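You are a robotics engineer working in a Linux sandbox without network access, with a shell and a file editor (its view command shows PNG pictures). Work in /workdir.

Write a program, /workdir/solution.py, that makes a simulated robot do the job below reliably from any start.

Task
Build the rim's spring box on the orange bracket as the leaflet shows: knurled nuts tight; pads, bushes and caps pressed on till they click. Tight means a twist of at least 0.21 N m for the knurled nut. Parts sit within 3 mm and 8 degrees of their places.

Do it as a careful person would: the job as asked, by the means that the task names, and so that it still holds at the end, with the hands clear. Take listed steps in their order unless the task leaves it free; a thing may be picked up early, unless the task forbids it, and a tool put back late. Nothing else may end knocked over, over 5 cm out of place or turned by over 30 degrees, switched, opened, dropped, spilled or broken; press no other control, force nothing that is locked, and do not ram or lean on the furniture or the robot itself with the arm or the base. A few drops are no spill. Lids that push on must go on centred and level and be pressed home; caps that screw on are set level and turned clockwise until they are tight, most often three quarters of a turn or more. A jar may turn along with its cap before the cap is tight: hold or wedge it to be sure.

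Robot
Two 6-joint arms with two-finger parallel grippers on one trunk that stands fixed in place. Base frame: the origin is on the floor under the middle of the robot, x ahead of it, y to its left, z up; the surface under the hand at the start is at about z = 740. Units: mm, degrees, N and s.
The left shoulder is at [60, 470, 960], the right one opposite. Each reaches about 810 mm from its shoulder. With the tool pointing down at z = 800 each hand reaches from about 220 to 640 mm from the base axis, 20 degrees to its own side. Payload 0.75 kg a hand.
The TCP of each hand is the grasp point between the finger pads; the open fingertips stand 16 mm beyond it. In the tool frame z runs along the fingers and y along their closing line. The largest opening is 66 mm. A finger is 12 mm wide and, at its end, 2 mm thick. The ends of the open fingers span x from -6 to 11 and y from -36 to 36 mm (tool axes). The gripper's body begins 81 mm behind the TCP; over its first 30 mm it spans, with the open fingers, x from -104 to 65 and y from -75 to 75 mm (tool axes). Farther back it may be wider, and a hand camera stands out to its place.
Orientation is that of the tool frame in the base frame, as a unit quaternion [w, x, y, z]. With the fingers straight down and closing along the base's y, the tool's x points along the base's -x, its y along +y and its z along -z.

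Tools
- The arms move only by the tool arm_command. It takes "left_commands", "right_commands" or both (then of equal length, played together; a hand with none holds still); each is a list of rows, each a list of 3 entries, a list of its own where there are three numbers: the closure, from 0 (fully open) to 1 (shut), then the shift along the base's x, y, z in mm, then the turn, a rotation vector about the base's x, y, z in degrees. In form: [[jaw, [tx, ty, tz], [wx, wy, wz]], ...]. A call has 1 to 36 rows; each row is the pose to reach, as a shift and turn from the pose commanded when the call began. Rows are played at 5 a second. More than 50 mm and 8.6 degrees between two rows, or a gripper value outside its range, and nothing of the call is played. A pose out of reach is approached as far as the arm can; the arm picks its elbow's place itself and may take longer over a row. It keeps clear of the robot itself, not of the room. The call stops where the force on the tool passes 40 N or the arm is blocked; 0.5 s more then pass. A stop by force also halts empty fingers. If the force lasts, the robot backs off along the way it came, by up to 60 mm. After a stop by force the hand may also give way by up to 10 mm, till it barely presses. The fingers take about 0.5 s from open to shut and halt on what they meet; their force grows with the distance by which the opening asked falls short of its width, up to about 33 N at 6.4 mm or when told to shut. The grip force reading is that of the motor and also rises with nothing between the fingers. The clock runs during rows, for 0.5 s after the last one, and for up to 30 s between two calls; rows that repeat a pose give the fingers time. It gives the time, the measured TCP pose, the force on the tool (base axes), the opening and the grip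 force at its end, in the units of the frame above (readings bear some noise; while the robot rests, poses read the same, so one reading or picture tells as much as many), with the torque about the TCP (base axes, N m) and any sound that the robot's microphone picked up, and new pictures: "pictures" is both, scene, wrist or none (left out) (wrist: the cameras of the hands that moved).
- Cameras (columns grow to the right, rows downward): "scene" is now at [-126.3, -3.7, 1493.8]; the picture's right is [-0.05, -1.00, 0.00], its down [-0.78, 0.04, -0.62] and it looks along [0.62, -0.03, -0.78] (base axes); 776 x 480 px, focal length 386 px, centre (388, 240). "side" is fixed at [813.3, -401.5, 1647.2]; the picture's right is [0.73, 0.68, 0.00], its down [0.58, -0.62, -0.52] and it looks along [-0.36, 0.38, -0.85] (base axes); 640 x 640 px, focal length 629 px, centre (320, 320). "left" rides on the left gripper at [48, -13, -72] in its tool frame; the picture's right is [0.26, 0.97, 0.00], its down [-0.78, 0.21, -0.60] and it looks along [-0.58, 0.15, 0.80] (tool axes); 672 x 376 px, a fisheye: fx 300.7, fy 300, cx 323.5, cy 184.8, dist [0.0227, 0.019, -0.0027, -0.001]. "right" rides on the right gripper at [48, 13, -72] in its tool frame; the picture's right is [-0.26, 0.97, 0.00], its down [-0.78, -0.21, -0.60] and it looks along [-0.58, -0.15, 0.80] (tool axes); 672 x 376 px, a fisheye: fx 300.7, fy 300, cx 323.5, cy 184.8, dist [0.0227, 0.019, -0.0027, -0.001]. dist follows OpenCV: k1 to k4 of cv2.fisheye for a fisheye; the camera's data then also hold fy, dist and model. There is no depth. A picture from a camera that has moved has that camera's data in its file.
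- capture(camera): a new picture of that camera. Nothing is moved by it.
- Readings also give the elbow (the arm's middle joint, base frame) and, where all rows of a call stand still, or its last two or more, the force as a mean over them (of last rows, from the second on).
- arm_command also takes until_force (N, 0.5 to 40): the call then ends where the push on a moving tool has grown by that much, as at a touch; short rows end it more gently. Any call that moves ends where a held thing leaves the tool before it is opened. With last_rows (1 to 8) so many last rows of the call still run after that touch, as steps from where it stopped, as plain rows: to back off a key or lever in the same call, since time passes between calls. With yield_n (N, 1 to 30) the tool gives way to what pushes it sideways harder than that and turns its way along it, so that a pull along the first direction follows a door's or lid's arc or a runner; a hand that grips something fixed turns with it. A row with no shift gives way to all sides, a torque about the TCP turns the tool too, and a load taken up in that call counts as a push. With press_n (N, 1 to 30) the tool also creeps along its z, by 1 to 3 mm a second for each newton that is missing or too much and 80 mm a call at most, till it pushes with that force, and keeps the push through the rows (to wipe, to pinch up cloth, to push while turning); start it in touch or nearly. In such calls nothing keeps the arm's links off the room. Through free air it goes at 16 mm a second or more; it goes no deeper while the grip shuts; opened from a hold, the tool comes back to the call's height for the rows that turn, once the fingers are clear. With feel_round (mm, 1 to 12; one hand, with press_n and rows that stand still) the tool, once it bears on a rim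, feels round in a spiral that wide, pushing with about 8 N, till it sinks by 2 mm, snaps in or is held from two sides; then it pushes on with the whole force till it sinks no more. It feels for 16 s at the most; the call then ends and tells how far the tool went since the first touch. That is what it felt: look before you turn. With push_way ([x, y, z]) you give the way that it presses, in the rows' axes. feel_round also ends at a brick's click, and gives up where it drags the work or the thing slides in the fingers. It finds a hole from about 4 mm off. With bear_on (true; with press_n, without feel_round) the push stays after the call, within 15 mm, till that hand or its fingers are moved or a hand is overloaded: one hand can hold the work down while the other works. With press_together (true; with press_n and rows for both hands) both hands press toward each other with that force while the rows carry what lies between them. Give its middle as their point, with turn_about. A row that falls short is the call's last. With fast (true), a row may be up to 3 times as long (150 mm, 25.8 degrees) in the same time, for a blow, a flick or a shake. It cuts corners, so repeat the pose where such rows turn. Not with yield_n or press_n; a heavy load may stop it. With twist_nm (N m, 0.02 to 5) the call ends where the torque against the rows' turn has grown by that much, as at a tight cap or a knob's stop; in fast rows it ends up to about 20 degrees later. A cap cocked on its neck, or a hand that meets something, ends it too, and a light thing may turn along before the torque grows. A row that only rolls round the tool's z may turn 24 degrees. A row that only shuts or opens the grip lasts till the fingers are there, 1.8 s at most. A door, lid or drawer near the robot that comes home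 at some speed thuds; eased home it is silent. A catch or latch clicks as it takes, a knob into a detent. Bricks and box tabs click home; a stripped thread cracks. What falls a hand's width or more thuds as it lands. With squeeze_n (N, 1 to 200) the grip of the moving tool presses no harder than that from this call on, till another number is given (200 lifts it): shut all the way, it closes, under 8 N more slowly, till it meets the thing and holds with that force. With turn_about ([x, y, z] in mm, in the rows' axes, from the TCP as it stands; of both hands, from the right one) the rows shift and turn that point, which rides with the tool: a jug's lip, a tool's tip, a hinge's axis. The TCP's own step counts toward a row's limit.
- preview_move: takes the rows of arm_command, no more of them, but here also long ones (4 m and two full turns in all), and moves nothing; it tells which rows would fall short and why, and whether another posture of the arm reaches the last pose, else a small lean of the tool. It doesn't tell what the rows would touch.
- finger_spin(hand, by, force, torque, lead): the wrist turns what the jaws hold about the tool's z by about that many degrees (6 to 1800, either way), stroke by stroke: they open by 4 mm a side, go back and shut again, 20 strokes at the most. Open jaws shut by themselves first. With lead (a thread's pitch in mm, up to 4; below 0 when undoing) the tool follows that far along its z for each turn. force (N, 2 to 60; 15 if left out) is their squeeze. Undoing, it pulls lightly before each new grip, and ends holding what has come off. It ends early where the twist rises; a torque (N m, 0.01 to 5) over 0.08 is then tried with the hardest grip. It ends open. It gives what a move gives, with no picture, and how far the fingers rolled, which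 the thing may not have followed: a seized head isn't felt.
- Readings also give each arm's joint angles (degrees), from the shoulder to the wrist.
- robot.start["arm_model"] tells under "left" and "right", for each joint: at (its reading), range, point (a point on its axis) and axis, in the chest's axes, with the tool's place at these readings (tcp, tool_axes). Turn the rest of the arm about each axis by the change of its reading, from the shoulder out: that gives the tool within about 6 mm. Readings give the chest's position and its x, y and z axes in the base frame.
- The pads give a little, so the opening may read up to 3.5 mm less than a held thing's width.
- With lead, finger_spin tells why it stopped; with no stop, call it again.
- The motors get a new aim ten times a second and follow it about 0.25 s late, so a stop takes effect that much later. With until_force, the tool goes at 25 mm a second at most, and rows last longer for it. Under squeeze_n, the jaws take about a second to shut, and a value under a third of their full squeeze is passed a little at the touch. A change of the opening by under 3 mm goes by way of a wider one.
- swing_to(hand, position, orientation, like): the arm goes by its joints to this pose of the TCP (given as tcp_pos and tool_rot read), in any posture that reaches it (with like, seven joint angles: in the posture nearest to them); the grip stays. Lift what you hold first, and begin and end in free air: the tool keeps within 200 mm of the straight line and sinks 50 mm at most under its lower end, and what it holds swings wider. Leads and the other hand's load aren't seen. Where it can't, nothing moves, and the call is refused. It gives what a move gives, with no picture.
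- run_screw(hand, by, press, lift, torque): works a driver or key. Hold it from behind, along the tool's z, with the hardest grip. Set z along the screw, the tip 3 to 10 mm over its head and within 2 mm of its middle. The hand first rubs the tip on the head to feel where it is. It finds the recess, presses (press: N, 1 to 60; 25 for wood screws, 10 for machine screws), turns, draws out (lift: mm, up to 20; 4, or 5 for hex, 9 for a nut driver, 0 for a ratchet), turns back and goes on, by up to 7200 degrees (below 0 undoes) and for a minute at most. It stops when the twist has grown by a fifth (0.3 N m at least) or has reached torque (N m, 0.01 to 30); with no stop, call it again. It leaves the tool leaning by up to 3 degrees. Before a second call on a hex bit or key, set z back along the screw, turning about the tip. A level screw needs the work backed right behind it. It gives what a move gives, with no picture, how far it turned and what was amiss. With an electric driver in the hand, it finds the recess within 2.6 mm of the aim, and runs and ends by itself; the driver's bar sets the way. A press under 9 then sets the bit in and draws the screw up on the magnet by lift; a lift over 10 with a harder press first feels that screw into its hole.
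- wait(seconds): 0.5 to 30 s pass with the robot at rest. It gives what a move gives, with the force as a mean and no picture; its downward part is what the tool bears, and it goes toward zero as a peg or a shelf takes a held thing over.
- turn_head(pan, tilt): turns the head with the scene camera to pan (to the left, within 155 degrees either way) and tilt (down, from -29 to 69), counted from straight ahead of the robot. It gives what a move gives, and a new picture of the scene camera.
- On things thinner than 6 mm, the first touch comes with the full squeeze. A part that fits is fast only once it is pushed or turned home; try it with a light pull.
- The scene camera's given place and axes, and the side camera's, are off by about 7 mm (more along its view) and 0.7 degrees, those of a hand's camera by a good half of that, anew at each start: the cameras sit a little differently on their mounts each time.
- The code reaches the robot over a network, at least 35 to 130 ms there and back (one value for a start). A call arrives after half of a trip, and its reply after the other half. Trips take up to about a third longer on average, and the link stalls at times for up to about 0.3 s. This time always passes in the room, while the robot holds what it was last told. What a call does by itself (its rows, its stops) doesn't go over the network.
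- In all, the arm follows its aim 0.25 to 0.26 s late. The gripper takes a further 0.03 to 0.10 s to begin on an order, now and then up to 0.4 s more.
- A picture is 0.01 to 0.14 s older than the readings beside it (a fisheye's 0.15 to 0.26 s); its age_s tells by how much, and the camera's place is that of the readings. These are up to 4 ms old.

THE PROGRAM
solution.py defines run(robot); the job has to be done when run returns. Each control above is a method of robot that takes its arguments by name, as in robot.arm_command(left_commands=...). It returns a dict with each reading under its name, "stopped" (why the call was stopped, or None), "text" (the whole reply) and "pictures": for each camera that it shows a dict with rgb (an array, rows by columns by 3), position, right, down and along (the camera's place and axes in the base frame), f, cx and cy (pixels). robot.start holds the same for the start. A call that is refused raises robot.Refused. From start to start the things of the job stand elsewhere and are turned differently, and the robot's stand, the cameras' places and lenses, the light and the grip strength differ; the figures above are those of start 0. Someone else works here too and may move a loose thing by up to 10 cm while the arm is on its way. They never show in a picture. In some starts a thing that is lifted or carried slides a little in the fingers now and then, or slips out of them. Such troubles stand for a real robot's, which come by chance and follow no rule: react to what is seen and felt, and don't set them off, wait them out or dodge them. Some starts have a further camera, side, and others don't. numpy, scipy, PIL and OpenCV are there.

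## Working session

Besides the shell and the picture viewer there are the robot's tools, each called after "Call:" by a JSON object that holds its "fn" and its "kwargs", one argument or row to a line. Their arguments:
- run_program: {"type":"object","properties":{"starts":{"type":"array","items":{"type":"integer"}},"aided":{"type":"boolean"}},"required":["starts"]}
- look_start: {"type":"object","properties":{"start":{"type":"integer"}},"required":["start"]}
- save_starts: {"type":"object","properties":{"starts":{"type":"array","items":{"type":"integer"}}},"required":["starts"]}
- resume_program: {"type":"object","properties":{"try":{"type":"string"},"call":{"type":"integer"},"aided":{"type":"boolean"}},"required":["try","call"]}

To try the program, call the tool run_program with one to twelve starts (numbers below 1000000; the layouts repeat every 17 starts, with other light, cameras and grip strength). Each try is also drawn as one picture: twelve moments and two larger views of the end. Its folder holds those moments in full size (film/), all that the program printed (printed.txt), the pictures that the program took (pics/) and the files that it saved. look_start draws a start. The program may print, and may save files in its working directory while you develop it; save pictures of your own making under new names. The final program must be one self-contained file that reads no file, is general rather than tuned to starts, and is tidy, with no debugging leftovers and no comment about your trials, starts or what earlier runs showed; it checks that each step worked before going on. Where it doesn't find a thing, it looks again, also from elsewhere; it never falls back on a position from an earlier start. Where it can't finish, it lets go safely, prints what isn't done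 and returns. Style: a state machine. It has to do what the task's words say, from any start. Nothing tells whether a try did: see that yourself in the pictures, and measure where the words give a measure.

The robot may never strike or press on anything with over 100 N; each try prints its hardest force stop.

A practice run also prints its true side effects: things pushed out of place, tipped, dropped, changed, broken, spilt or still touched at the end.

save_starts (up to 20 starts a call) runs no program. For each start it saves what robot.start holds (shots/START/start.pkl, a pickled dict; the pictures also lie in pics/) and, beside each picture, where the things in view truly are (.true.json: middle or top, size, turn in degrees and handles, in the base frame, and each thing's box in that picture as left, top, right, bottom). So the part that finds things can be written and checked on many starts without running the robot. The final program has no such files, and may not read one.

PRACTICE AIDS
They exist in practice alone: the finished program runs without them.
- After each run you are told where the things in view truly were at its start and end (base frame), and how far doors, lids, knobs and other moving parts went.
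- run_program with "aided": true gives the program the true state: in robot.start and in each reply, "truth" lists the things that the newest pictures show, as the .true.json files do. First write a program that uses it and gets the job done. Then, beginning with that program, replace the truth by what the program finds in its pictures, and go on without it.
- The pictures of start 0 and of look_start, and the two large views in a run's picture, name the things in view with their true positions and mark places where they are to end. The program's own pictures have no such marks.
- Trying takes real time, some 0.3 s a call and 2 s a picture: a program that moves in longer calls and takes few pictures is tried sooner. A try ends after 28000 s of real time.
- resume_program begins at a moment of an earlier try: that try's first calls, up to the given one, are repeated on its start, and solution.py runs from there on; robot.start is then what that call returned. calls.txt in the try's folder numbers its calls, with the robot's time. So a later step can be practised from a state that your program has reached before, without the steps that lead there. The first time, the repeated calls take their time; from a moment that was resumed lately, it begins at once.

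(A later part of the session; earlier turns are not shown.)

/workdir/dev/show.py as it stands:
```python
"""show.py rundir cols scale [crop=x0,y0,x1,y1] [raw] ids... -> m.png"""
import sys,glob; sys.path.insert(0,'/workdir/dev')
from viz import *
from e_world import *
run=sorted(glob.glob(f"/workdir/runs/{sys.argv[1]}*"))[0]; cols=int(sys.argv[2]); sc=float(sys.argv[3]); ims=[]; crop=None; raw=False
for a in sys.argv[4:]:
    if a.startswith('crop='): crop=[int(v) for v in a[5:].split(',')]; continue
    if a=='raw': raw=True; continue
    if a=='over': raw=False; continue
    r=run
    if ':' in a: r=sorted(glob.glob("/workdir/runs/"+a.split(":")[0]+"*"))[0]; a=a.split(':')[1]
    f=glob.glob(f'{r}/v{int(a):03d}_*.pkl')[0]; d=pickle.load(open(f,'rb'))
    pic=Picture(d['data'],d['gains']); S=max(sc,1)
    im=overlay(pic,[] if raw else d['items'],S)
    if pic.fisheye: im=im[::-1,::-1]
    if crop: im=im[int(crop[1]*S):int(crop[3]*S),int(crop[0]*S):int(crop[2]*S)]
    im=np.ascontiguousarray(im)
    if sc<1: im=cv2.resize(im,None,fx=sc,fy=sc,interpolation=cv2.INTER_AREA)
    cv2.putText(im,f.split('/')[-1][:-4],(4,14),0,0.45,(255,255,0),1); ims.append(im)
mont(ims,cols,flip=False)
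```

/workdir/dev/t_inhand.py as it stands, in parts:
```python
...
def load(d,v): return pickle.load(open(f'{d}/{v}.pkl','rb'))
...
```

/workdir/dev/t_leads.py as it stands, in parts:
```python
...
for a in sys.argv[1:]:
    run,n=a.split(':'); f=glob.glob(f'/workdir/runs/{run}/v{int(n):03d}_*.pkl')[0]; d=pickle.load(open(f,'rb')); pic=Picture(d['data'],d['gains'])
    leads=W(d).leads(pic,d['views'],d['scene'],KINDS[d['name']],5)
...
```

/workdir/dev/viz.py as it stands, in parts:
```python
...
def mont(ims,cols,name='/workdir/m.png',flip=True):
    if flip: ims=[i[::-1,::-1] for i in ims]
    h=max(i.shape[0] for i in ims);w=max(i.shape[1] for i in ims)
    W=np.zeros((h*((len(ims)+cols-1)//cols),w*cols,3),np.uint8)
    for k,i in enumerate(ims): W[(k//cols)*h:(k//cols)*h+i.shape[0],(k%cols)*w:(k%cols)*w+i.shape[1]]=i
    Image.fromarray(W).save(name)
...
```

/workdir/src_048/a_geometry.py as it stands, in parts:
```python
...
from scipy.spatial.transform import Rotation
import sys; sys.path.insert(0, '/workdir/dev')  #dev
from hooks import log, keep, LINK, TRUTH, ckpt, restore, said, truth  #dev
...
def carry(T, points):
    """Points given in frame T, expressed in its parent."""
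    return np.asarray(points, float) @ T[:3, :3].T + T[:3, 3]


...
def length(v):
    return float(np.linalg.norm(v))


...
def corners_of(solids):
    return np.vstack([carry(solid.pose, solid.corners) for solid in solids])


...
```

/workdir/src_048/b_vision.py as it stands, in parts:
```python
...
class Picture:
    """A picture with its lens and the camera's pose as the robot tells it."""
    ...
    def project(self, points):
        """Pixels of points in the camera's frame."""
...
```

```bash
cd /workdir; W=170 ./L 048_start104 "#105[4-9]\]" "play|settle|roll" | sed -n '1,70p'; python3 dev/show.py 048_start104 3 1 387 389 396 398 400 402 404 409 411 417 430 432; ls runs/048_start104 | grep -v pkl; cat runs/048_start104/printed.txt
```

```text
1054 sight bracket [4.2 -2.4 -0.8 -0.1 -0.3 -0.9] share 0.83 341 v435_bracket
1054 LOOK FOR thread cap [295. -180. 0.] 125 [(np.float64(1.27), 'right tray', [422.0, -255.0, 20.0], [-0.0, 0.0, -1.0]), (np.float64(1.26), 'table', [293.0, -178.0, 7.0]
1056 sight right tray [-2.3 4.2 0.3 0.2 0.3 1.1] share 0.99 265 v437_right_tray
1056 LOOK FOR thread cap [422.4 -254.7 19.6] 63.75 [] v438_hunt
1058 sight bracket [-0.4 -0. 0.2 -0.3 -0.3 -0.1] share 0.82 303 v439_bracket
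1058 LOOK FOR thread cap [292.9 -178.1 7.2] 63.75 [(np.float64(1.23), 'table', [293.0, -180.0, 7.0], [0.0, 0.0, -1.0])] v440_hunt
1058 ==== NEXT thread cap
1058 CKPT 17 call 1058
1058 ==== FETCH thread cap
1058 hold thread cap tool [-179.9 4.5 -0.] inf
1058 ==== REGRASP thread cap
1061 regrasp right hold 150 tip -1 [323.5 146.2 8.] [0.9 0.5 0.] total 154.7644338322707 rest 117.816892071194
1063 part [1.5 0.3 0.3 -0. 0. -0.] share 0.87 cover 0.9 66 v441_part
1065 part [0. 0.1 0.9 -0. 0. -0.] share 0.89 cover 0.91 68 v442_part
1067 gap 14.6 33.0
1067 off [-0.7 1.1 -0.2]
1068 off [-0.7 1.1 -0.2]
1068 part [0.7 -0. -0.1 0. 0. 0.] share 1.0 cover 0.98 70 v443_part
1068 in hand thread cap [0.7 -0. -0.1 0. 0. 0.] 1.0
1073 laid [-1.8 -2.5 -1. -0.8 0.2 0.1] [0.0, -3.2, 3.3]
1077 ==== SEARCH thread cap
1080 survey bracket [294.9 -18.8] -7.8 0.5 0.85
1080 survey right tray [477.4 -230.2] -0.7 0.86 0.9
1080 survey left tray [493.8 286.9] 5.3 0.87 0.86
1080 survey rack [716.7 -191.6] 8.2 0.74 0.85
1080 HUNT thread cap [323.5 146.2 8.] [(0.57, [325.0, 145.0, 0.0])] v445_head
1082 sight bracket [-0.3 0.7 1.2 0.2 0.1 -0.1] share 0.87 296 v446_bracket
1082 LOOK FOR thread cap [325. 145. 0.] 125 [(np.float64(1.34), 'right tray', [423.0, -250.0, 21.0], [-0.4, 0.9, 0.0]), (np.float64(1.13), 'table', [324.0, 145.0, 8.0], [
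1085 sight right tray [-0.1 3.3 -0.4 0.9 0.5 0.9] share 0.98 284 v448_right_tray
1085 LOOK FOR thread cap [423.2 -250.1 21.5] 63.75 [] v449_hunt
1088 sight bracket [3.8 -0.5 -1.1 0.2 -0.3 0.6] share 0.87 134 v450_bracket
1088 LOOK FOR thread cap [324. 144.6 7.9] 63.75 [(np.float64(1.29), 'table', [326.0, 144.0, 7.0], [0.9, 0.5, -0.0])] v451_hunt
1090 sight bracket [0.1 0.4 -2. 0.1 -0. -0.] share 0.9 151 v452_bracket
1090 LOOK FOR thread cap [325.7 144.3 7.2] 63.75 [(np.float64(1.31), 'table', [326.0, 145.0, 7.0], [0.9, 0.5, -0.0])] v453_hunt
1090 ==== NEXT thread cap
1090 CKPT 17 call 1090
1090 ==== FETCH thread cap
1091 hold thread cap tool [-22.1 88. 22.1] inf
1091 ==== REGRASP thread cap
1091 regrasp left hold 60 tip -1 [430. -50. 0.] [0. 0. 1.] total 57.171007923480346 rest 17.679789613695224
1093 part [-2.9 -4.5 2.5 -0. 0. 1.7] share 0.82 cover 0.95 71 v454_part
1095 part [1.2 0.2 1.4 -0. 0. -0.7] share 0.82 cover 0.88 82 v455_part
1099 gap 14.7 32.9
1099 off [-0.9 0.5 0.5]
1100 off [-0.9 0.5 0.5]
1100 part [-1.5 0.1 -0.2 0. 0. -0.] share 0.37 cover 0.78 34 v456_part
1100 part [-1.5 0.1 -0.2 0. 0. -0.] share 0.37 cover 0.78 34 v457_part
1100 in hand thread cap [-1.5 0.1 -0.2 0. 0. -0.] 0.37
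1105 laid [-1.9 1.1 2.1 0.5 0.7 0.2] [-3.9, 4.9, 7.8]
1109 ==== SEARCH thread cap
1112 survey bracket [295. -18.8] -7.8 0.5 0.85
1112 survey right tray [477.5 -230.1] -0.7 0.85 0.9
1112 survey left tray [491.6 286.7] 5.6 0.87 0.92
1112 survey rack [716.6 -191.7] 8.3 0.74 0.82
1112 HUNT thread cap [430. -50. 0.] [(0.4, [420.0, -45.0, 0.0])] v459_head
1114 sight bracket [-0.7 1.1 -1.4 -0.5 -0.1 -1.5] share 0.66 200 v460_bracket
1114 LOOK FOR thread cap [420. -45. 0.] 125 [(np.float64(1.22), 'table', [422.0, -45.0, 7.0], [0.0, 0.0, -1.0])] v461_hunt
1116 sight bracket [-0.5 -0.6 -0.5 0.3 -0.4 0.2] share 0.74 238 v462_bracket
1116 LOOK FOR thread cap [422.1 -44.6 7.2] 63.75 [(np.float64(1.22), 'table', [422.0, -45.0, 7.0], [-0.0, 0.0, 1.0])] v463_hunt
1116 ==== NEXT thread cap
1116 CKPT 17 call 1116
1116 ==== FETCH thread cap
1116 hold thread cap tool [-0. -0. 52.1] 18.0
1118 part [0.1 0.9 -1.1 0. -0. 0.] share 0.93 cover 0.99 78 v464_part
1120 part [0.2 0.1 0.1 -0. 0. -0.] share 0.93 cover 0.99 79 v465_part
1123 gap 14.8 32.9
1123 off [-1.7 -1.3 -0.3]
1124 off [-1.7 -1.3 -0.3]
1124 part [0.5 -0.1 -0.3 0. 0.1 0.] share 0.8 cover 1.0 61 v466_part
1124 in hand thread cap [0.5 -0.1 -0.2 0. 0.1 0.] 0.8
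calls.txt
film
film.png
log.txt
pics
printed.txt
solution.py
```

View /workdir/m.png

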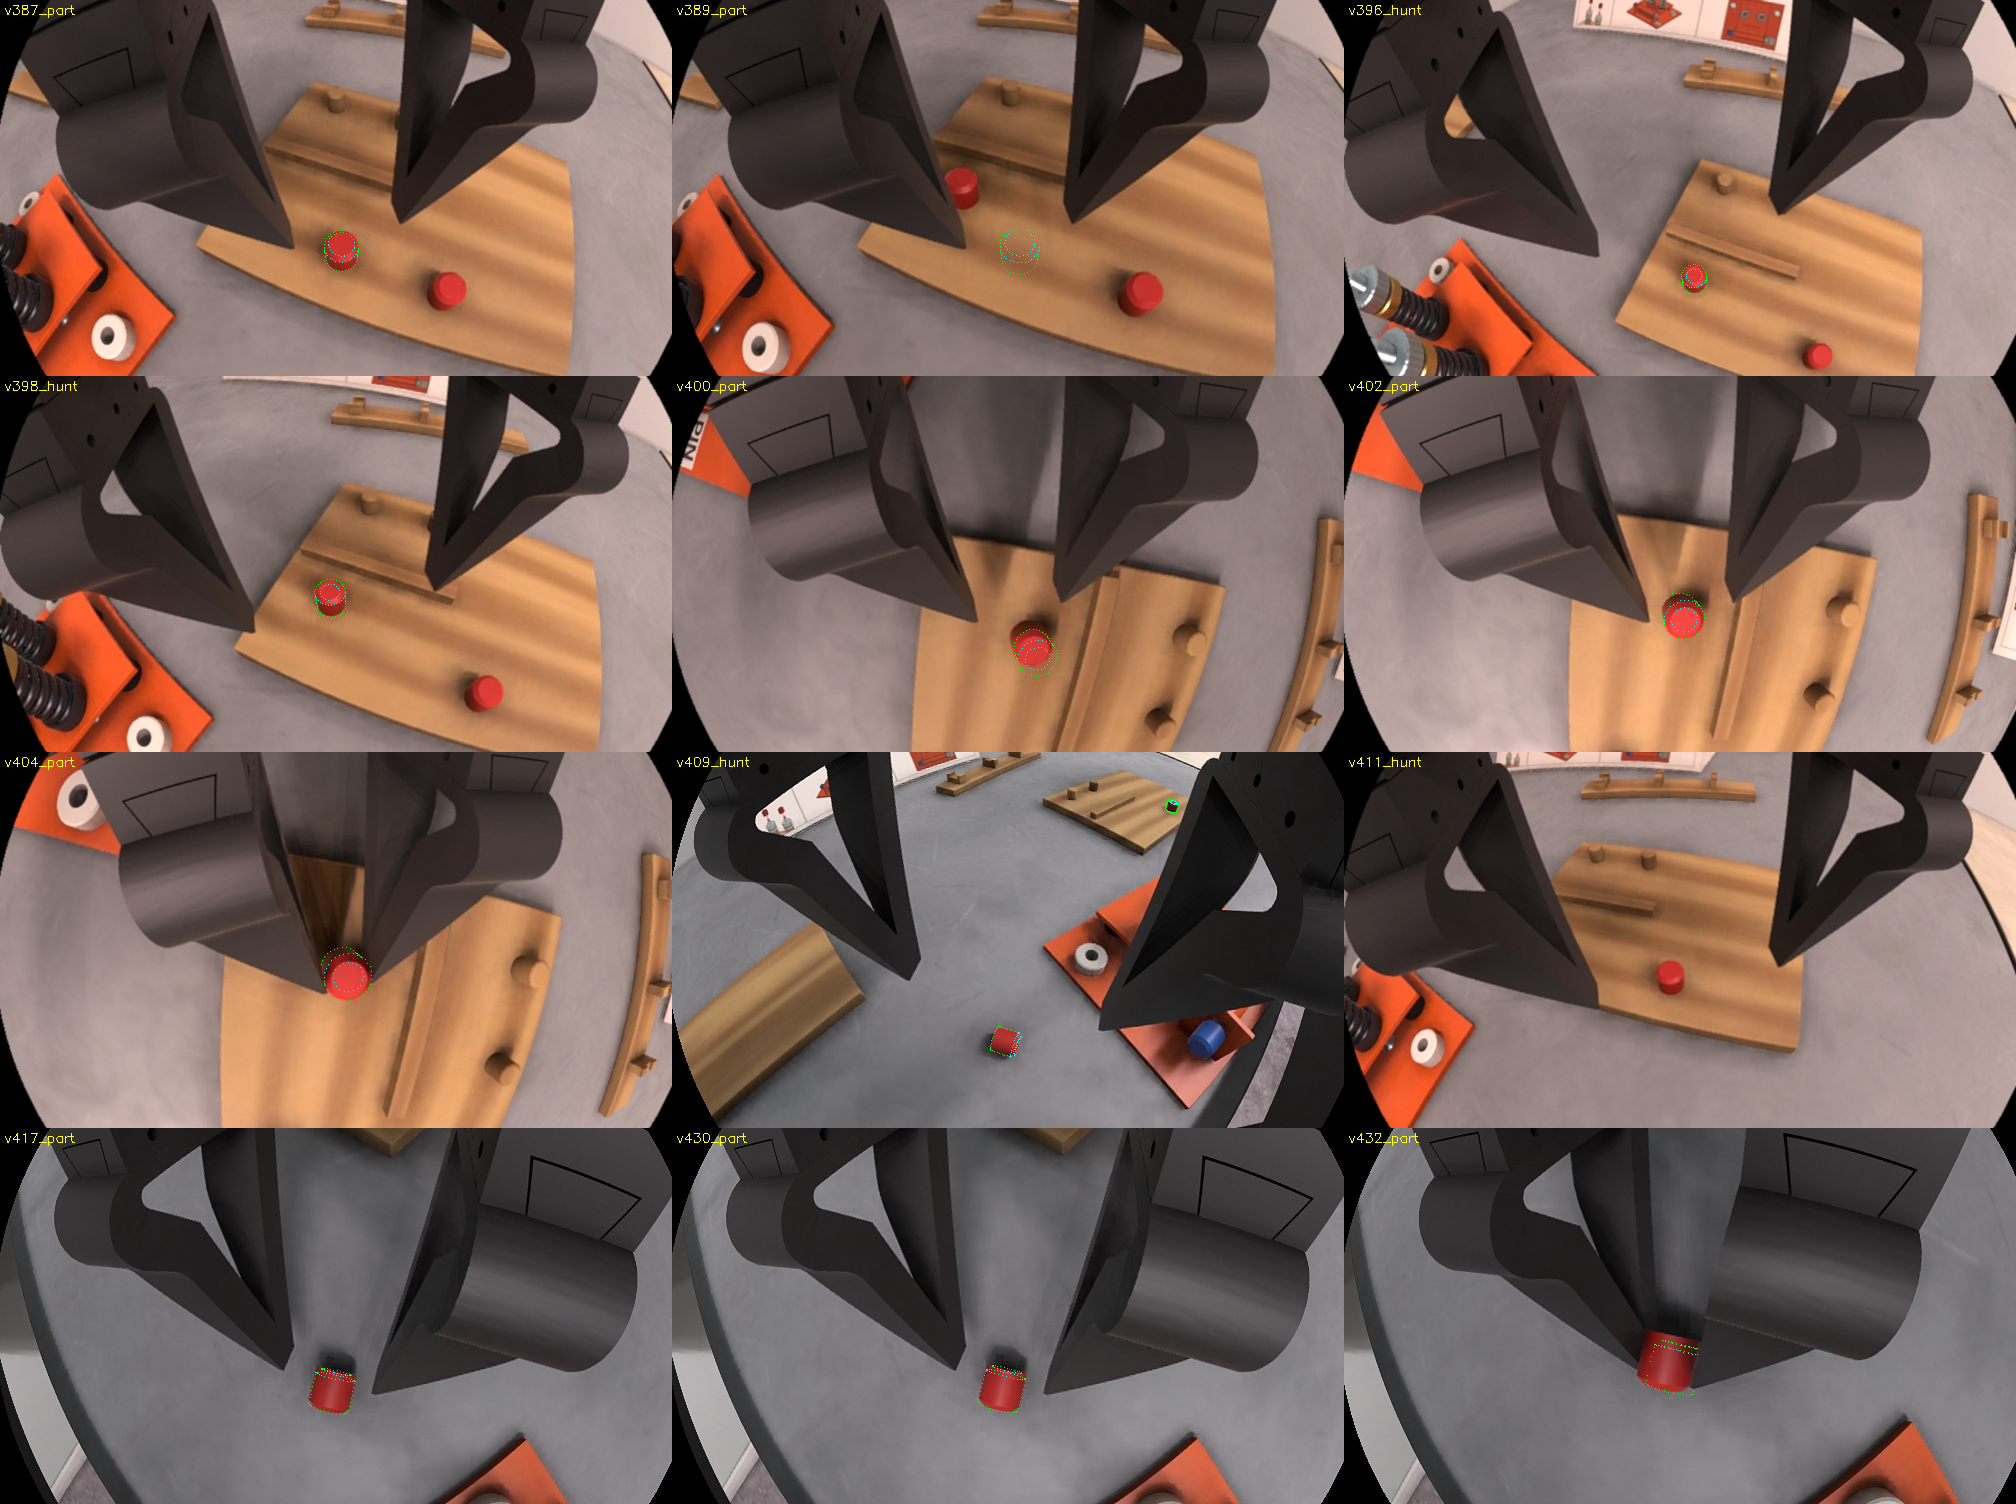

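```bash
cd /workdir; cat > dev/zoompart.py <<'EOF'
"""zoompart.py cols run:id ... : raw crops round the first item"""
import sys,glob; sys.path.insert(0,'/workdir/dev')
from viz import *
from e_world import *
ims=[]
for a in sys.argv[2:]:
    run,n=a.split(':'); f=glob.glob(f'/workdir/runs/{run}/v{int(n):03d}_*.pkl')[0]; d=pickle.load(open(f,'rb')); pic=Picture(d['data'],d['gains'])
    it=min(d['items'],key=lambda it:length(it[1][:3,3]))
    c=pic.project(carry(it[1],corners_of(it[0]).mean(0))); r=42
    im=cv2.getRectSubPix(d['data']['rgb'],(2*r,2*r),tuple(map(float,c)))[::-1,::-1]
    im=cv2.resize(np.ascontiguousarray(im),None,fx=3.5,fy=3.5,interpolation=cv2.INTER_CUBIC)
    cv2.putText(im,run[-7:]+':'+n,(4,14),0,0.5,(255,255,0),1); ims.append(im)
mont(ims,int(sys.argv[1]),flip=False)
EOF
python3 dev/zoompart.py 6 048_start104:{396,398,413,415,417,428,432,436,440,441,442,443,451,453,455,457,461,463}
```

```text
(no output)
```

View /workdir/m.png

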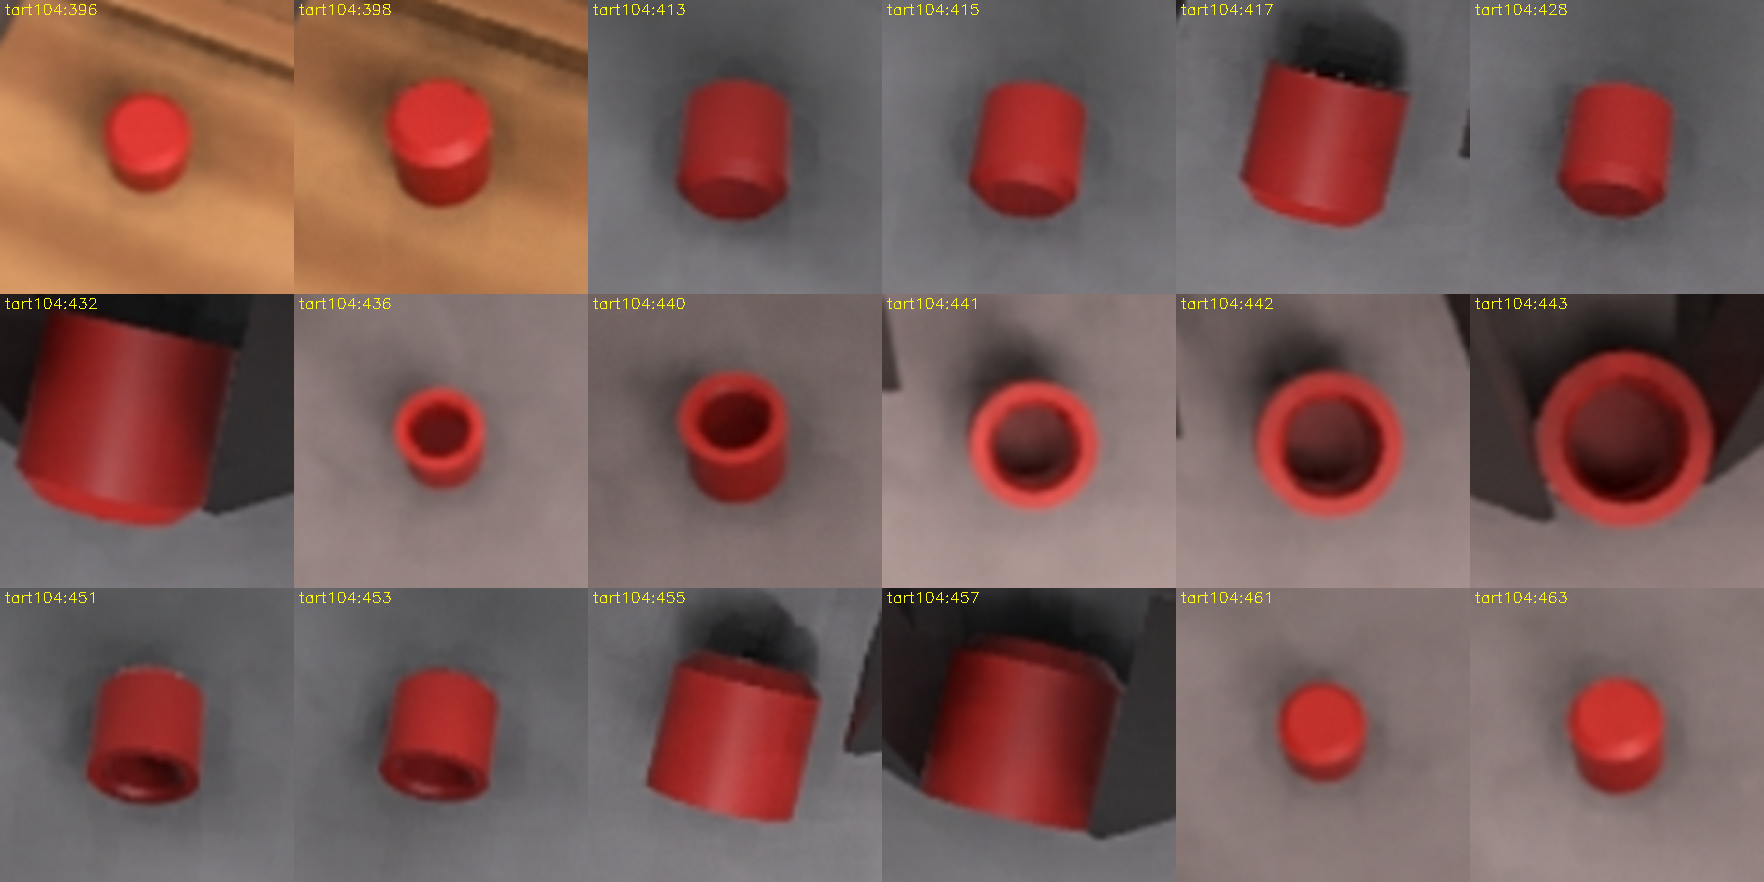

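```bash
cd /workdir; grep -H "LOOK FOR" runs/04[4-8]*/log.txt | grep -E "LOOK FOR (pad|pin cap|thread cap|bush|cup|keeper)" | grep -vE " 125 " | grep -v " \[\] " | sed -E 's/runs\///; s/\/log.txt:\[ *[0-9.]* #[0-9]*\] LOOK FOR//; s/np.float64//g; s/  */ /g' | awk '{print substr($0,1,130), $NF}' | head -80
```

```text
044_start0 pad [448.2 308.6 19.9] 64.0 [((1.13), 'left tray', [449.0, 308.0, 20.0], [-0.0, -0.0, 1.0])] TRUE [435.0,297.0,760.0] v v083_hunt
044_start3 pad [491.6 181.1 19.9] 64.0 [((1.14), 'left tray', [491.0, 181.0, 20.0], [-0.0, -0.0, 1.0])] TRUE [401.0,292.0,760.0] v v079_hunt
044_start3 pin cap [503.6 8.2 7.8] 64.25 [((1.03), 'table', [502.0, 8.0, 7.0], [-0.0, -0.0, 1.0])] TRUE [501.0,0.0,749.0]T90 v190_ v190_hunt
044_start3 pin cap [504.2 7.7 7.5] 64.25 [((1.05), 'table', [503.0, 8.0, 8.0], [-0.0, 0.0, 1.0])] TRUE [501.0,0.0,749.0]T90 v200_h v200_hunt
044_start3 pin cap [502.9 7.3 7.7] 64.25 [((1.06), 'table', [501.0, 8.0, 8.0], [-0.0, 0.0, 1.0])] TRUE [501.0,0.0,749.0]T90 v215_h v215_hunt
044_start3 pin cap [504.5 7.7 8.4] 64.25 [((1.13), 'table', [504.0, 7.0, 8.0], [-0.9, 0.5, 0.0])] TRUE [501.0,0.0,749.0]T90 v224_h v224_hunt
044_start3 pin cap [504.1 7.5 7.9] 64.25 [((1.1), 'table', [504.0, 7.0, 8.0], [0.9, -0.5, -0.0])] TRUE [501.0,0.0,749.0]T90 v226_h v226_hunt
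044_start3 pin cap [510.3 324. 8.6] 64.25 [((1.13), 'table', [512.0, 323.0, 8.0], [0.0, -1.0, -0.0])] TRUE [508.0,322.0,749.0]T90  v264_hunt
044_start3 pin cap [511.7 323.1 8.3] 64.25 [((1.15), 'table', [511.0, 323.0, 8.0], [-0.0, 1.0, 0.0])] TRUE [508.0,322.0,749.0]T90  v266_hunt
044_start7 keeper [ 574.5 -212. 18.6] 63.25 [((0.74), 'right tray', [572.0, -213.0, 18.0], [0.0, -0.0, 1.0])] TRUE [588.0,-219.0,7 v266_hunt
044_start8 pin cap [484.2 0.1 8.5] 64.25 [((1.07), 'table', [496.0, -1.0, 8.0], [-0.0, -0.0, 1.0])] TRUE [495.0,-10.0,749.0]T90 v1 v175_hunt
044_start8 pin cap [496.5 -11. 8.6] 64.25 [((1.13), 'table', [501.0, -2.0, 9.0], [0.9, -0.5, -0.0])] TRUE [495.0,-10.0,749.0]T90 v v192_hunt
044_start8 pin cap [500.6 -1.5 8.6] 64.25 [((1.14), 'table', [501.0, -1.0, 9.0], [0.9, -0.5, -0.0])] TRUE [495.0,-10.0,749.0]T90 v v194_hunt
044_start8 pin cap [ 276.3 -188.1 8.2] 64.25 [((1.16), 'table', [277.0, -188.0, 8.0], [0.0, 1.0, -0.0])] TRUE [271.0,-191.0,749.0] v209_hunt
044_start8 pin cap [ 277.1 -187.6 8. ] 64.25 [((1.16), 'table', [277.0, -187.0, 8.0], [0.0, 1.0, -0.0])] TRUE [271.0,-191.0,749.0] v211_hunt
044_start8 pin cap [ 278. -189. 8.7] 64.25 [((1.15), 'table', [280.0, -189.0, 8.0], [0.0, 1.0, -0.0])] TRUE [271.0,-191.0,749.0]T9 v234_hunt
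044_start8 pin cap [ 280.5 -188.6 7.7] 64.25 [((1.16), 'table', [281.0, -189.0, 8.0], [0.0, 1.0, -0.0])] TRUE [271.0,-191.0,749.0] v236_hunt
044_start8 pin cap [505.2 13.4 8. ] 64.25 [((1.03), 'table', [505.0, 14.0, 7.0], [-0.9, 0.5, 0.0])] TRUE [502.0,3.0,749.0]T90 v260 v260_hunt
044_start8 pin cap [504.9 14.2 7.3] 64.25 [((0.98), 'table', [505.0, 14.0, 7.0], [-0.9, 0.5, 0.0])] TRUE [502.0,3.0,749.0]T90 v262 v262_hunt
044_start8 pin cap [492.9 -1.6 8.3] 64.25 [((1.19), 'table', [498.0, 6.0, 8.0], [0.8, -0.5, 0.0])] TRUE [493.0,-3.0,749.0]T90 v302 v302_hunt
044_start8 pin cap [497.8 5.7 7.9] 64.25 [((1.2), 'table', [497.0, -1.0, 7.0], [0.9, -0.5, -0.0])] TRUE [493.0,-3.0,749.0]T90 v304 v304_hunt
044_start8 pin cap [495.5 3. 8.3] 64.25 [((1.2), 'table', [496.0, 0.0, 7.0], [0.9, -0.5, -0.0])] TRUE [493.0,-3.0,749.0]T90 v313_h v313_hunt
044_start8 pin cap [496.1 0. 7. ] 64.25 [((1.03), 'table', [491.0, 2.0, 8.0], [-0.0, 0.0, 1.0])] TRUE [493.0,-3.0,749.0]T90 v315_h v315_hunt
044_start9 pad [452.6 242. 20. ] 64.0 [((1.09), 'left tray', [453.0, 242.0, 20.0], [-0.0, -0.0, 1.0])] TRUE [434.0,348.0,760.0] v0 v065_hunt
044_start9 pin cap [490.5 12.4 7.8] 64.25 [((1.1), 'table', [490.0, 14.0, 7.0], [0.8, -0.5, 0.0])] TRUE [480.0,3.0,749.0]T90 v184_ v184_hunt
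044_start9 pin cap [489.8 13.9 7. ] 64.25 [((1.06), 'table', [490.0, 14.0, 7.0], [0.8, -0.5, 0.0])] TRUE [480.0,3.0,749.0]T90 v186 v186_hunt
044_start9 pin cap [490.1 12.5 7.9] 64.25 [((1.14), 'table', [490.0, 13.0, 7.0], [0.8, -0.6, 0.0])] TRUE [480.0,3.0,749.0]T90 v196 v196_hunt
044_start9 pin cap [490.3 12.6 7.2] 64.25 [((1.1), 'table', [490.0, 13.0, 7.0], [0.8, -0.5, 0.0])] TRUE [480.0,3.0,749.0]T90 v198_ v198_hunt
044_start9 pin cap [318.9 254.1 8.2] 64.25 [((1.15), 'table', [321.0, 255.0, 8.0], [0.8, 0.5, 0.0])] TRUE [309.0,248.0,749.0]T90 v v213_hunt
044_start9 pin cap [320.8 255.1 8. ] 64.25 [((1.14), 'table', [320.0, 256.0, 8.0], [0.9, 0.5, -0.0])] TRUE [309.0,248.0,749.0]T90  v215_hunt
044_start9 pin cap [489. 11. 8.7] 64.25 [((1.07), 'table', [496.0, 14.0, 8.0], [0.8, -0.5, 0.0])] TRUE [481.0,0.0,749.0]T90 v244_h v244_hunt
044_start9 pin cap [495.9 13.8 7.9] 64.25 [((1.0), 'table', [492.0, 14.0, 7.0], [-0.8, 0.6, 0.0])] TRUE [481.0,0.0,749.0]T90 v246_ v246_hunt
044_start9 pin cap [492.7 -2.6 7.9] 64.25 [((1.22), 'table', [492.0, 3.0, 8.0], [0.8, -0.5, 0.0])] TRUE [483.0,-2.0,749.0]T90 v278 v278_hunt
044_start9 pin cap [492.4 3.2 7.9] 64.25 [((0.95), 'table', [494.0, -1.0, 7.0], [0.8, -0.6, 0.0])] TRUE [483.0,-2.0,749.0]T90 v280 v280_hunt
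044_start9 pin cap [501.7 100.8 8.7] 64.25 [((1.14), 'table', [504.0, 102.0, 9.0], [0.9, 0.5, -0.0])] TRUE [488.0,104.0,749.0]T90  v304_hunt
044_start9 pin cap [503.7 101.8 8.9] 64.25 [((1.13), 'table', [504.0, 103.0, 9.0], [0.9, 0.5, -0.0])] TRUE [488.0,104.0,749.0]T90  v306_hunt
045_start1 keeper [ 558.7 -275.3 18.3] 63.25 [((0.71), 'right tray', [559.0, -275.0, 18.0], [0.0, -0.0, 1.0])] TRUE [323.0,17.0,81 v289_hunt
045_start13 pad [297.4 59.7 8.7] 64.0 [((0.97), 'table', [295.0, 60.0, 9.0], [0.0, 0.0, -1.0])] TRUE [455.0,368.0,760.0] v155_hunt v155_hunt
045_start15 bush [404.1 210.2 19.5] 63.5 [((1.33), 'left tray', [404.0, 210.0, 19.0], [0.0, 0.0, 1.0])] TRUE [403.0,221.0,759.0] v v059_hunt
045_start4 bush [491.5 224. 19. ] 63.5 [((1.33), 'left tray', [491.0, 224.0, 19.0], [0.0, -0.0, 1.0])] TRUE [494.0,233.0,759.0] v0 v059_hunt
045_start7 thread cap [ 489.5 -155. 19.1] 63.75 [((1.13), 'right tray', [489.0, -155.0, 19.0], [-0.0, -0.0, 1.0])] TRUE [505.0,-16 v373_hunt
047_start18 thread cap [ 512.8 -279. 19. ] 63.75 [((1.12), 'right tray', [513.0, -279.0, 19.0], [0.0, 0.0, -1.0])] TRUE [325.0,17. v391_hunt
047_start18 thread cap [454.8 74. 7.4] 63.75 [((1.32), 'table', [455.0, 74.0, 7.0], [-0.1, -1.0, 0.0])] TRUE [325.0,17.0,846.0] v4 v404_hunt
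047_start18 thread cap [455.2 74.4 7.3] 63.75 [((1.33), 'table', [455.0, 74.0, 7.0], [-0.1, -1.0, 0.0])] TRUE [325.0,17.0,846.0] v v406_hunt
047_start18 thread cap [ 327.6 -256. 7.1] 63.75 [((1.18), 'table', [329.0, -255.0, 7.0], [0.0, -0.0, 1.0])] TRUE [325.0,17.0,846.0 v416_hunt
047_start19 cup [469.3 247.4 16.8] 62.425 [((1.27), 'left tray', [470.0, 247.0, 17.0], [-0.0, 0.0, 1.0])] TRUE [466.0,262.0,757.0] v189_hunt
047_start22 keeper [ 544.9 -293.7 18.5] 63.25 [((0.78), 'right tray', [549.0, -292.0, 19.0], [0.0, -0.0, -1.0])] TRUE [548.0,-291. v286_hunt
047_start22 keeper [ 544.9 -293.5 18.6] 63.25 [((0.85), 'right tray', [549.0, -292.0, 18.0], [-0.0, -0.0, -1.0])] TRUE [548.0,-291 v297_hunt
047_start22 keeper [ 547.9 -292.2 25.6] 63.25 [((0.76), 'right tray', [548.0, -292.0, 18.0], [0.0, -0.0, -1.0])] TRUE [548.0,-291. v308_hunt
047_start22 keeper [ 544.9 -293.5 18.5] 63.25 [((0.77), 'right tray', [549.0, -292.0, 19.0], [0.0, 0.0, -1.0])] TRUE [548.0,-291.0 v319_hunt
047_start22 keeper [ 321.3 -249. 13.5] 63.25 [((0.72), 'table', [319.0, -246.0, 14.0], [0.8, -0.6, 0.0])] TRUE [323.0,-248.0,754.0 v332_hunt
047_start22 keeper [ 319.5 -246.2 13.7] 63.25 [((0.83), 'table', [319.0, -246.0, 14.0], [0.8, -0.6, 0.0])] TRUE [323.0,-248.0,754. v334_hunt
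047_start22 keeper [ 274.6 -176. 6.5] 63.25 [((0.81), 'table', [274.0, -175.0, 6.0], [-0.0, -0.0, 1.0])] TRUE [279.0,-175.0,746.0] v344_hunt
047_start24 bush [445.9 227.2 19.3] 63.5 [((1.33), 'left tray', [446.0, 228.0, 19.0], [0.0, 0.0, 1.0])] TRUE [463.0,219.0,759.0] v v066_hunt
047_start28 pin cap [530.1 108. 8.7] 64.25 [((1.17), 'table', [530.0, 107.0, 9.0], [-0.8, 0.5, -0.0])] TRUE [566.0,111.0,749.0]T90 v201_hunt
047_start28 pin cap [530.1 107.5 8.7] 64.25 [((1.18), 'table', [529.0, 108.0, 9.0], [-0.9, 0.5, 0.0])] TRUE [566.0,111.0,749.0]T90 v203_hunt
047_start31 bush [447.7 222.7 19.5] 63.5 [((1.33), 'left tray', [447.0, 223.0, 19.0], [0.0, 0.0, 1.0])] TRUE [447.0,262.0,759.0] v v038_hunt
047_start31 thread cap [442.5 -80.3 7.6] 63.75 [((1.23), 'table', [443.0, -80.0, 7.0], [0.7, 0.7, -0.0])] TRUE [461.0,-86.0,748.0] v430_hunt
047_start31 thread cap [442.8 -79.8 7.4] 63.75 [((1.24), 'table', [443.0, -80.0, 8.0], [0.7, 0.7, -0.0])] TRUE [461.0,-86.0,748.0] v432_hunt
047_start31 thread cap [ 281.1 -168.7 7.4] 63.75 [((1.22), 'table', [283.0, -169.0, 8.0], [0.9, -0.5, -0.0])] TRUE [303.0,-175.0,7 v442_hunt
047_start31 thread cap [ 282.9 -168.9 8. ] 63.75 [((1.2), 'table', [282.0, -169.0, 8.0], [-0.9, 0.5, -0.0])] TRUE [303.0,-175.0,74 v444_hunt
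047_start31 thread cap [ 274.3 -278.2 7.3] 63.75 [((1.26), 'table', [275.0, -278.0, 7.0], [0.9, 0.5, 0.0])] TRUE [295.0,-285.0,748 v453_hunt
047_start31 thread cap [ 274.5 -278.1 7.2] 63.75 [((1.26), 'table', [275.0, -278.0, 7.0], [0.9, 0.5, 0.0])] TRUE [295.0,-285.0,748 v455_hunt
047_start31 thread cap [449.5 -91.1 7. ] 63.75 [((1.21), 'table', [446.0, -86.0, 7.0], [-0.0, -0.0, 1.0])] TRUE [470.0,-96.0,747.0 v465_hunt
047_start31 thread cap [ 433.7 -102.1 7.3] 63.75 [((1.23), 'table', [434.0, -102.0, 7.0], [0.0, 0.0, -1.0])] TRUE [453.0,-107.0,74 v487_hunt
047_start31 thread cap [ 433.1 -101.5 7.3] 63.75 [((1.23), 'table', [433.0, -101.0, 7.0], [0.0, 0.0, -1.0])] TRUE [453.0,-107.0,74 v503_hunt
047_start31 thread cap [ 261.3 -311.8 7.4] 63.75 [((1.28), 'table', [262.0, -311.0, 7.0], [-0.2, 1.0, 0.0])] TRUE [281.0,-319.0,74 v515_hunt
047_start31 thread cap [ 262.1 -311.2 7.3] 63.75 [((1.28), 'table', [262.0, -310.0, 7.0], [-0.2, 1.0, 0.0])] TRUE [281.0,-319.0,74 v517_hunt
048_start104 thread cap [ 448. -163.9 19. ] 63.75 [((1.13), 'right tray', [448.0, -164.0, 19.0], [0.0, 0.0, -1.0])] v398_hunt v398_hunt
048_start104 thread cap [348. 120.2 7.3] 63.75 [((1.2), 'table', [350.0, 121.0, 7.0], [0.9, 0.5, -0.0])] v413_hunt v413_hunt
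048_start104 thread cap [350.2 121.2 7.4] 63.75 [((1.24), 'table', [350.0, 121.0, 8.0], [0.8, 0.6, -0.0])] v415_hunt v415_hunt
048_start104 thread cap [348.4 120.5 7.6] 63.75 [((1.2), 'table', [351.0, 121.0, 7.0], [0.9, 0.5, -0.0])] v426_hunt v426_hunt
048_start104 thread cap [351. 121.1 7.4] 63.75 [((1.24), 'table', [351.0, 122.0, 8.0], [0.8, 0.6, -0.0])] v428_hunt v428_hunt
048_start104 thread cap [ 292.9 -178.1 7.2] 63.75 [((1.23), 'table', [293.0, -180.0, 7.0], [0.0, 0.0, -1.0])] v440_hunt v440_hunt
048_start104 thread cap [324. 144.6 7.9] 63.75 [((1.29), 'table', [326.0, 144.0, 7.0], [0.9, 0.5, -0.0])] v451_hunt v451_hunt
048_start104 thread cap [325.7 144.3 7.2] 63.75 [((1.31), 'table', [326.0, 145.0, 7.0], [0.9, 0.5, -0.0])] v453_hunt v453_hunt
048_start104 thread cap [422.1 -44.6 7.2] 63.75 [((1.22), 'table', [422.0, -45.0, 7.0], [-0.0, 0.0, 1.0])] v463_hunt v463_hunt
048_start107 cup [436.2 266.7 16.4] 62.425 [((1.24), 'left tray', [436.0, 266.0, 16.0], [0.0, -0.0, 1.0])] v185_hunt v185_hunt
048_start116 bush [472.1 216.1 19.3] 63.5 [((1.32), 'left tray', [472.0, 217.0, 19.0], [0.0, -0.0, 1.0])] v056_hunt v056_hunt
048_start118 bush [489.2 187.8 19.1] 63.5 [((1.31), 'left tray', [488.0, 188.0, 18.0], [-0.0, 0.0, 1.0])] v034_hunt v034_hunt
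```

```bash
cd /workdir; grep -H "LOOK FOR" runs/04[4-8]*/log.txt | grep -E "LOOK FOR (pad|pin cap|thread cap|keeper)" | grep -vE " 125 " | grep -v " \[\] " | sed -E 's/runs\/([^/]*)\/.* v([0-9]+)_hunt/\1:\2/' > /tmp/ids; wc -l /tmp/ids; sed -i 's/r=42/r=36/; s/fx=3.5,fy=3.5/fx=2.6,fy=2.6/; s/run\[-7:\]/str(len(ims))+" "+run[1:3]+"_"+run[9:]/' dev/zoompart.py; python3 dev/zoompart.py 10 $(cat /tmp/ids)
```

```text
72 /tmp/ids
```

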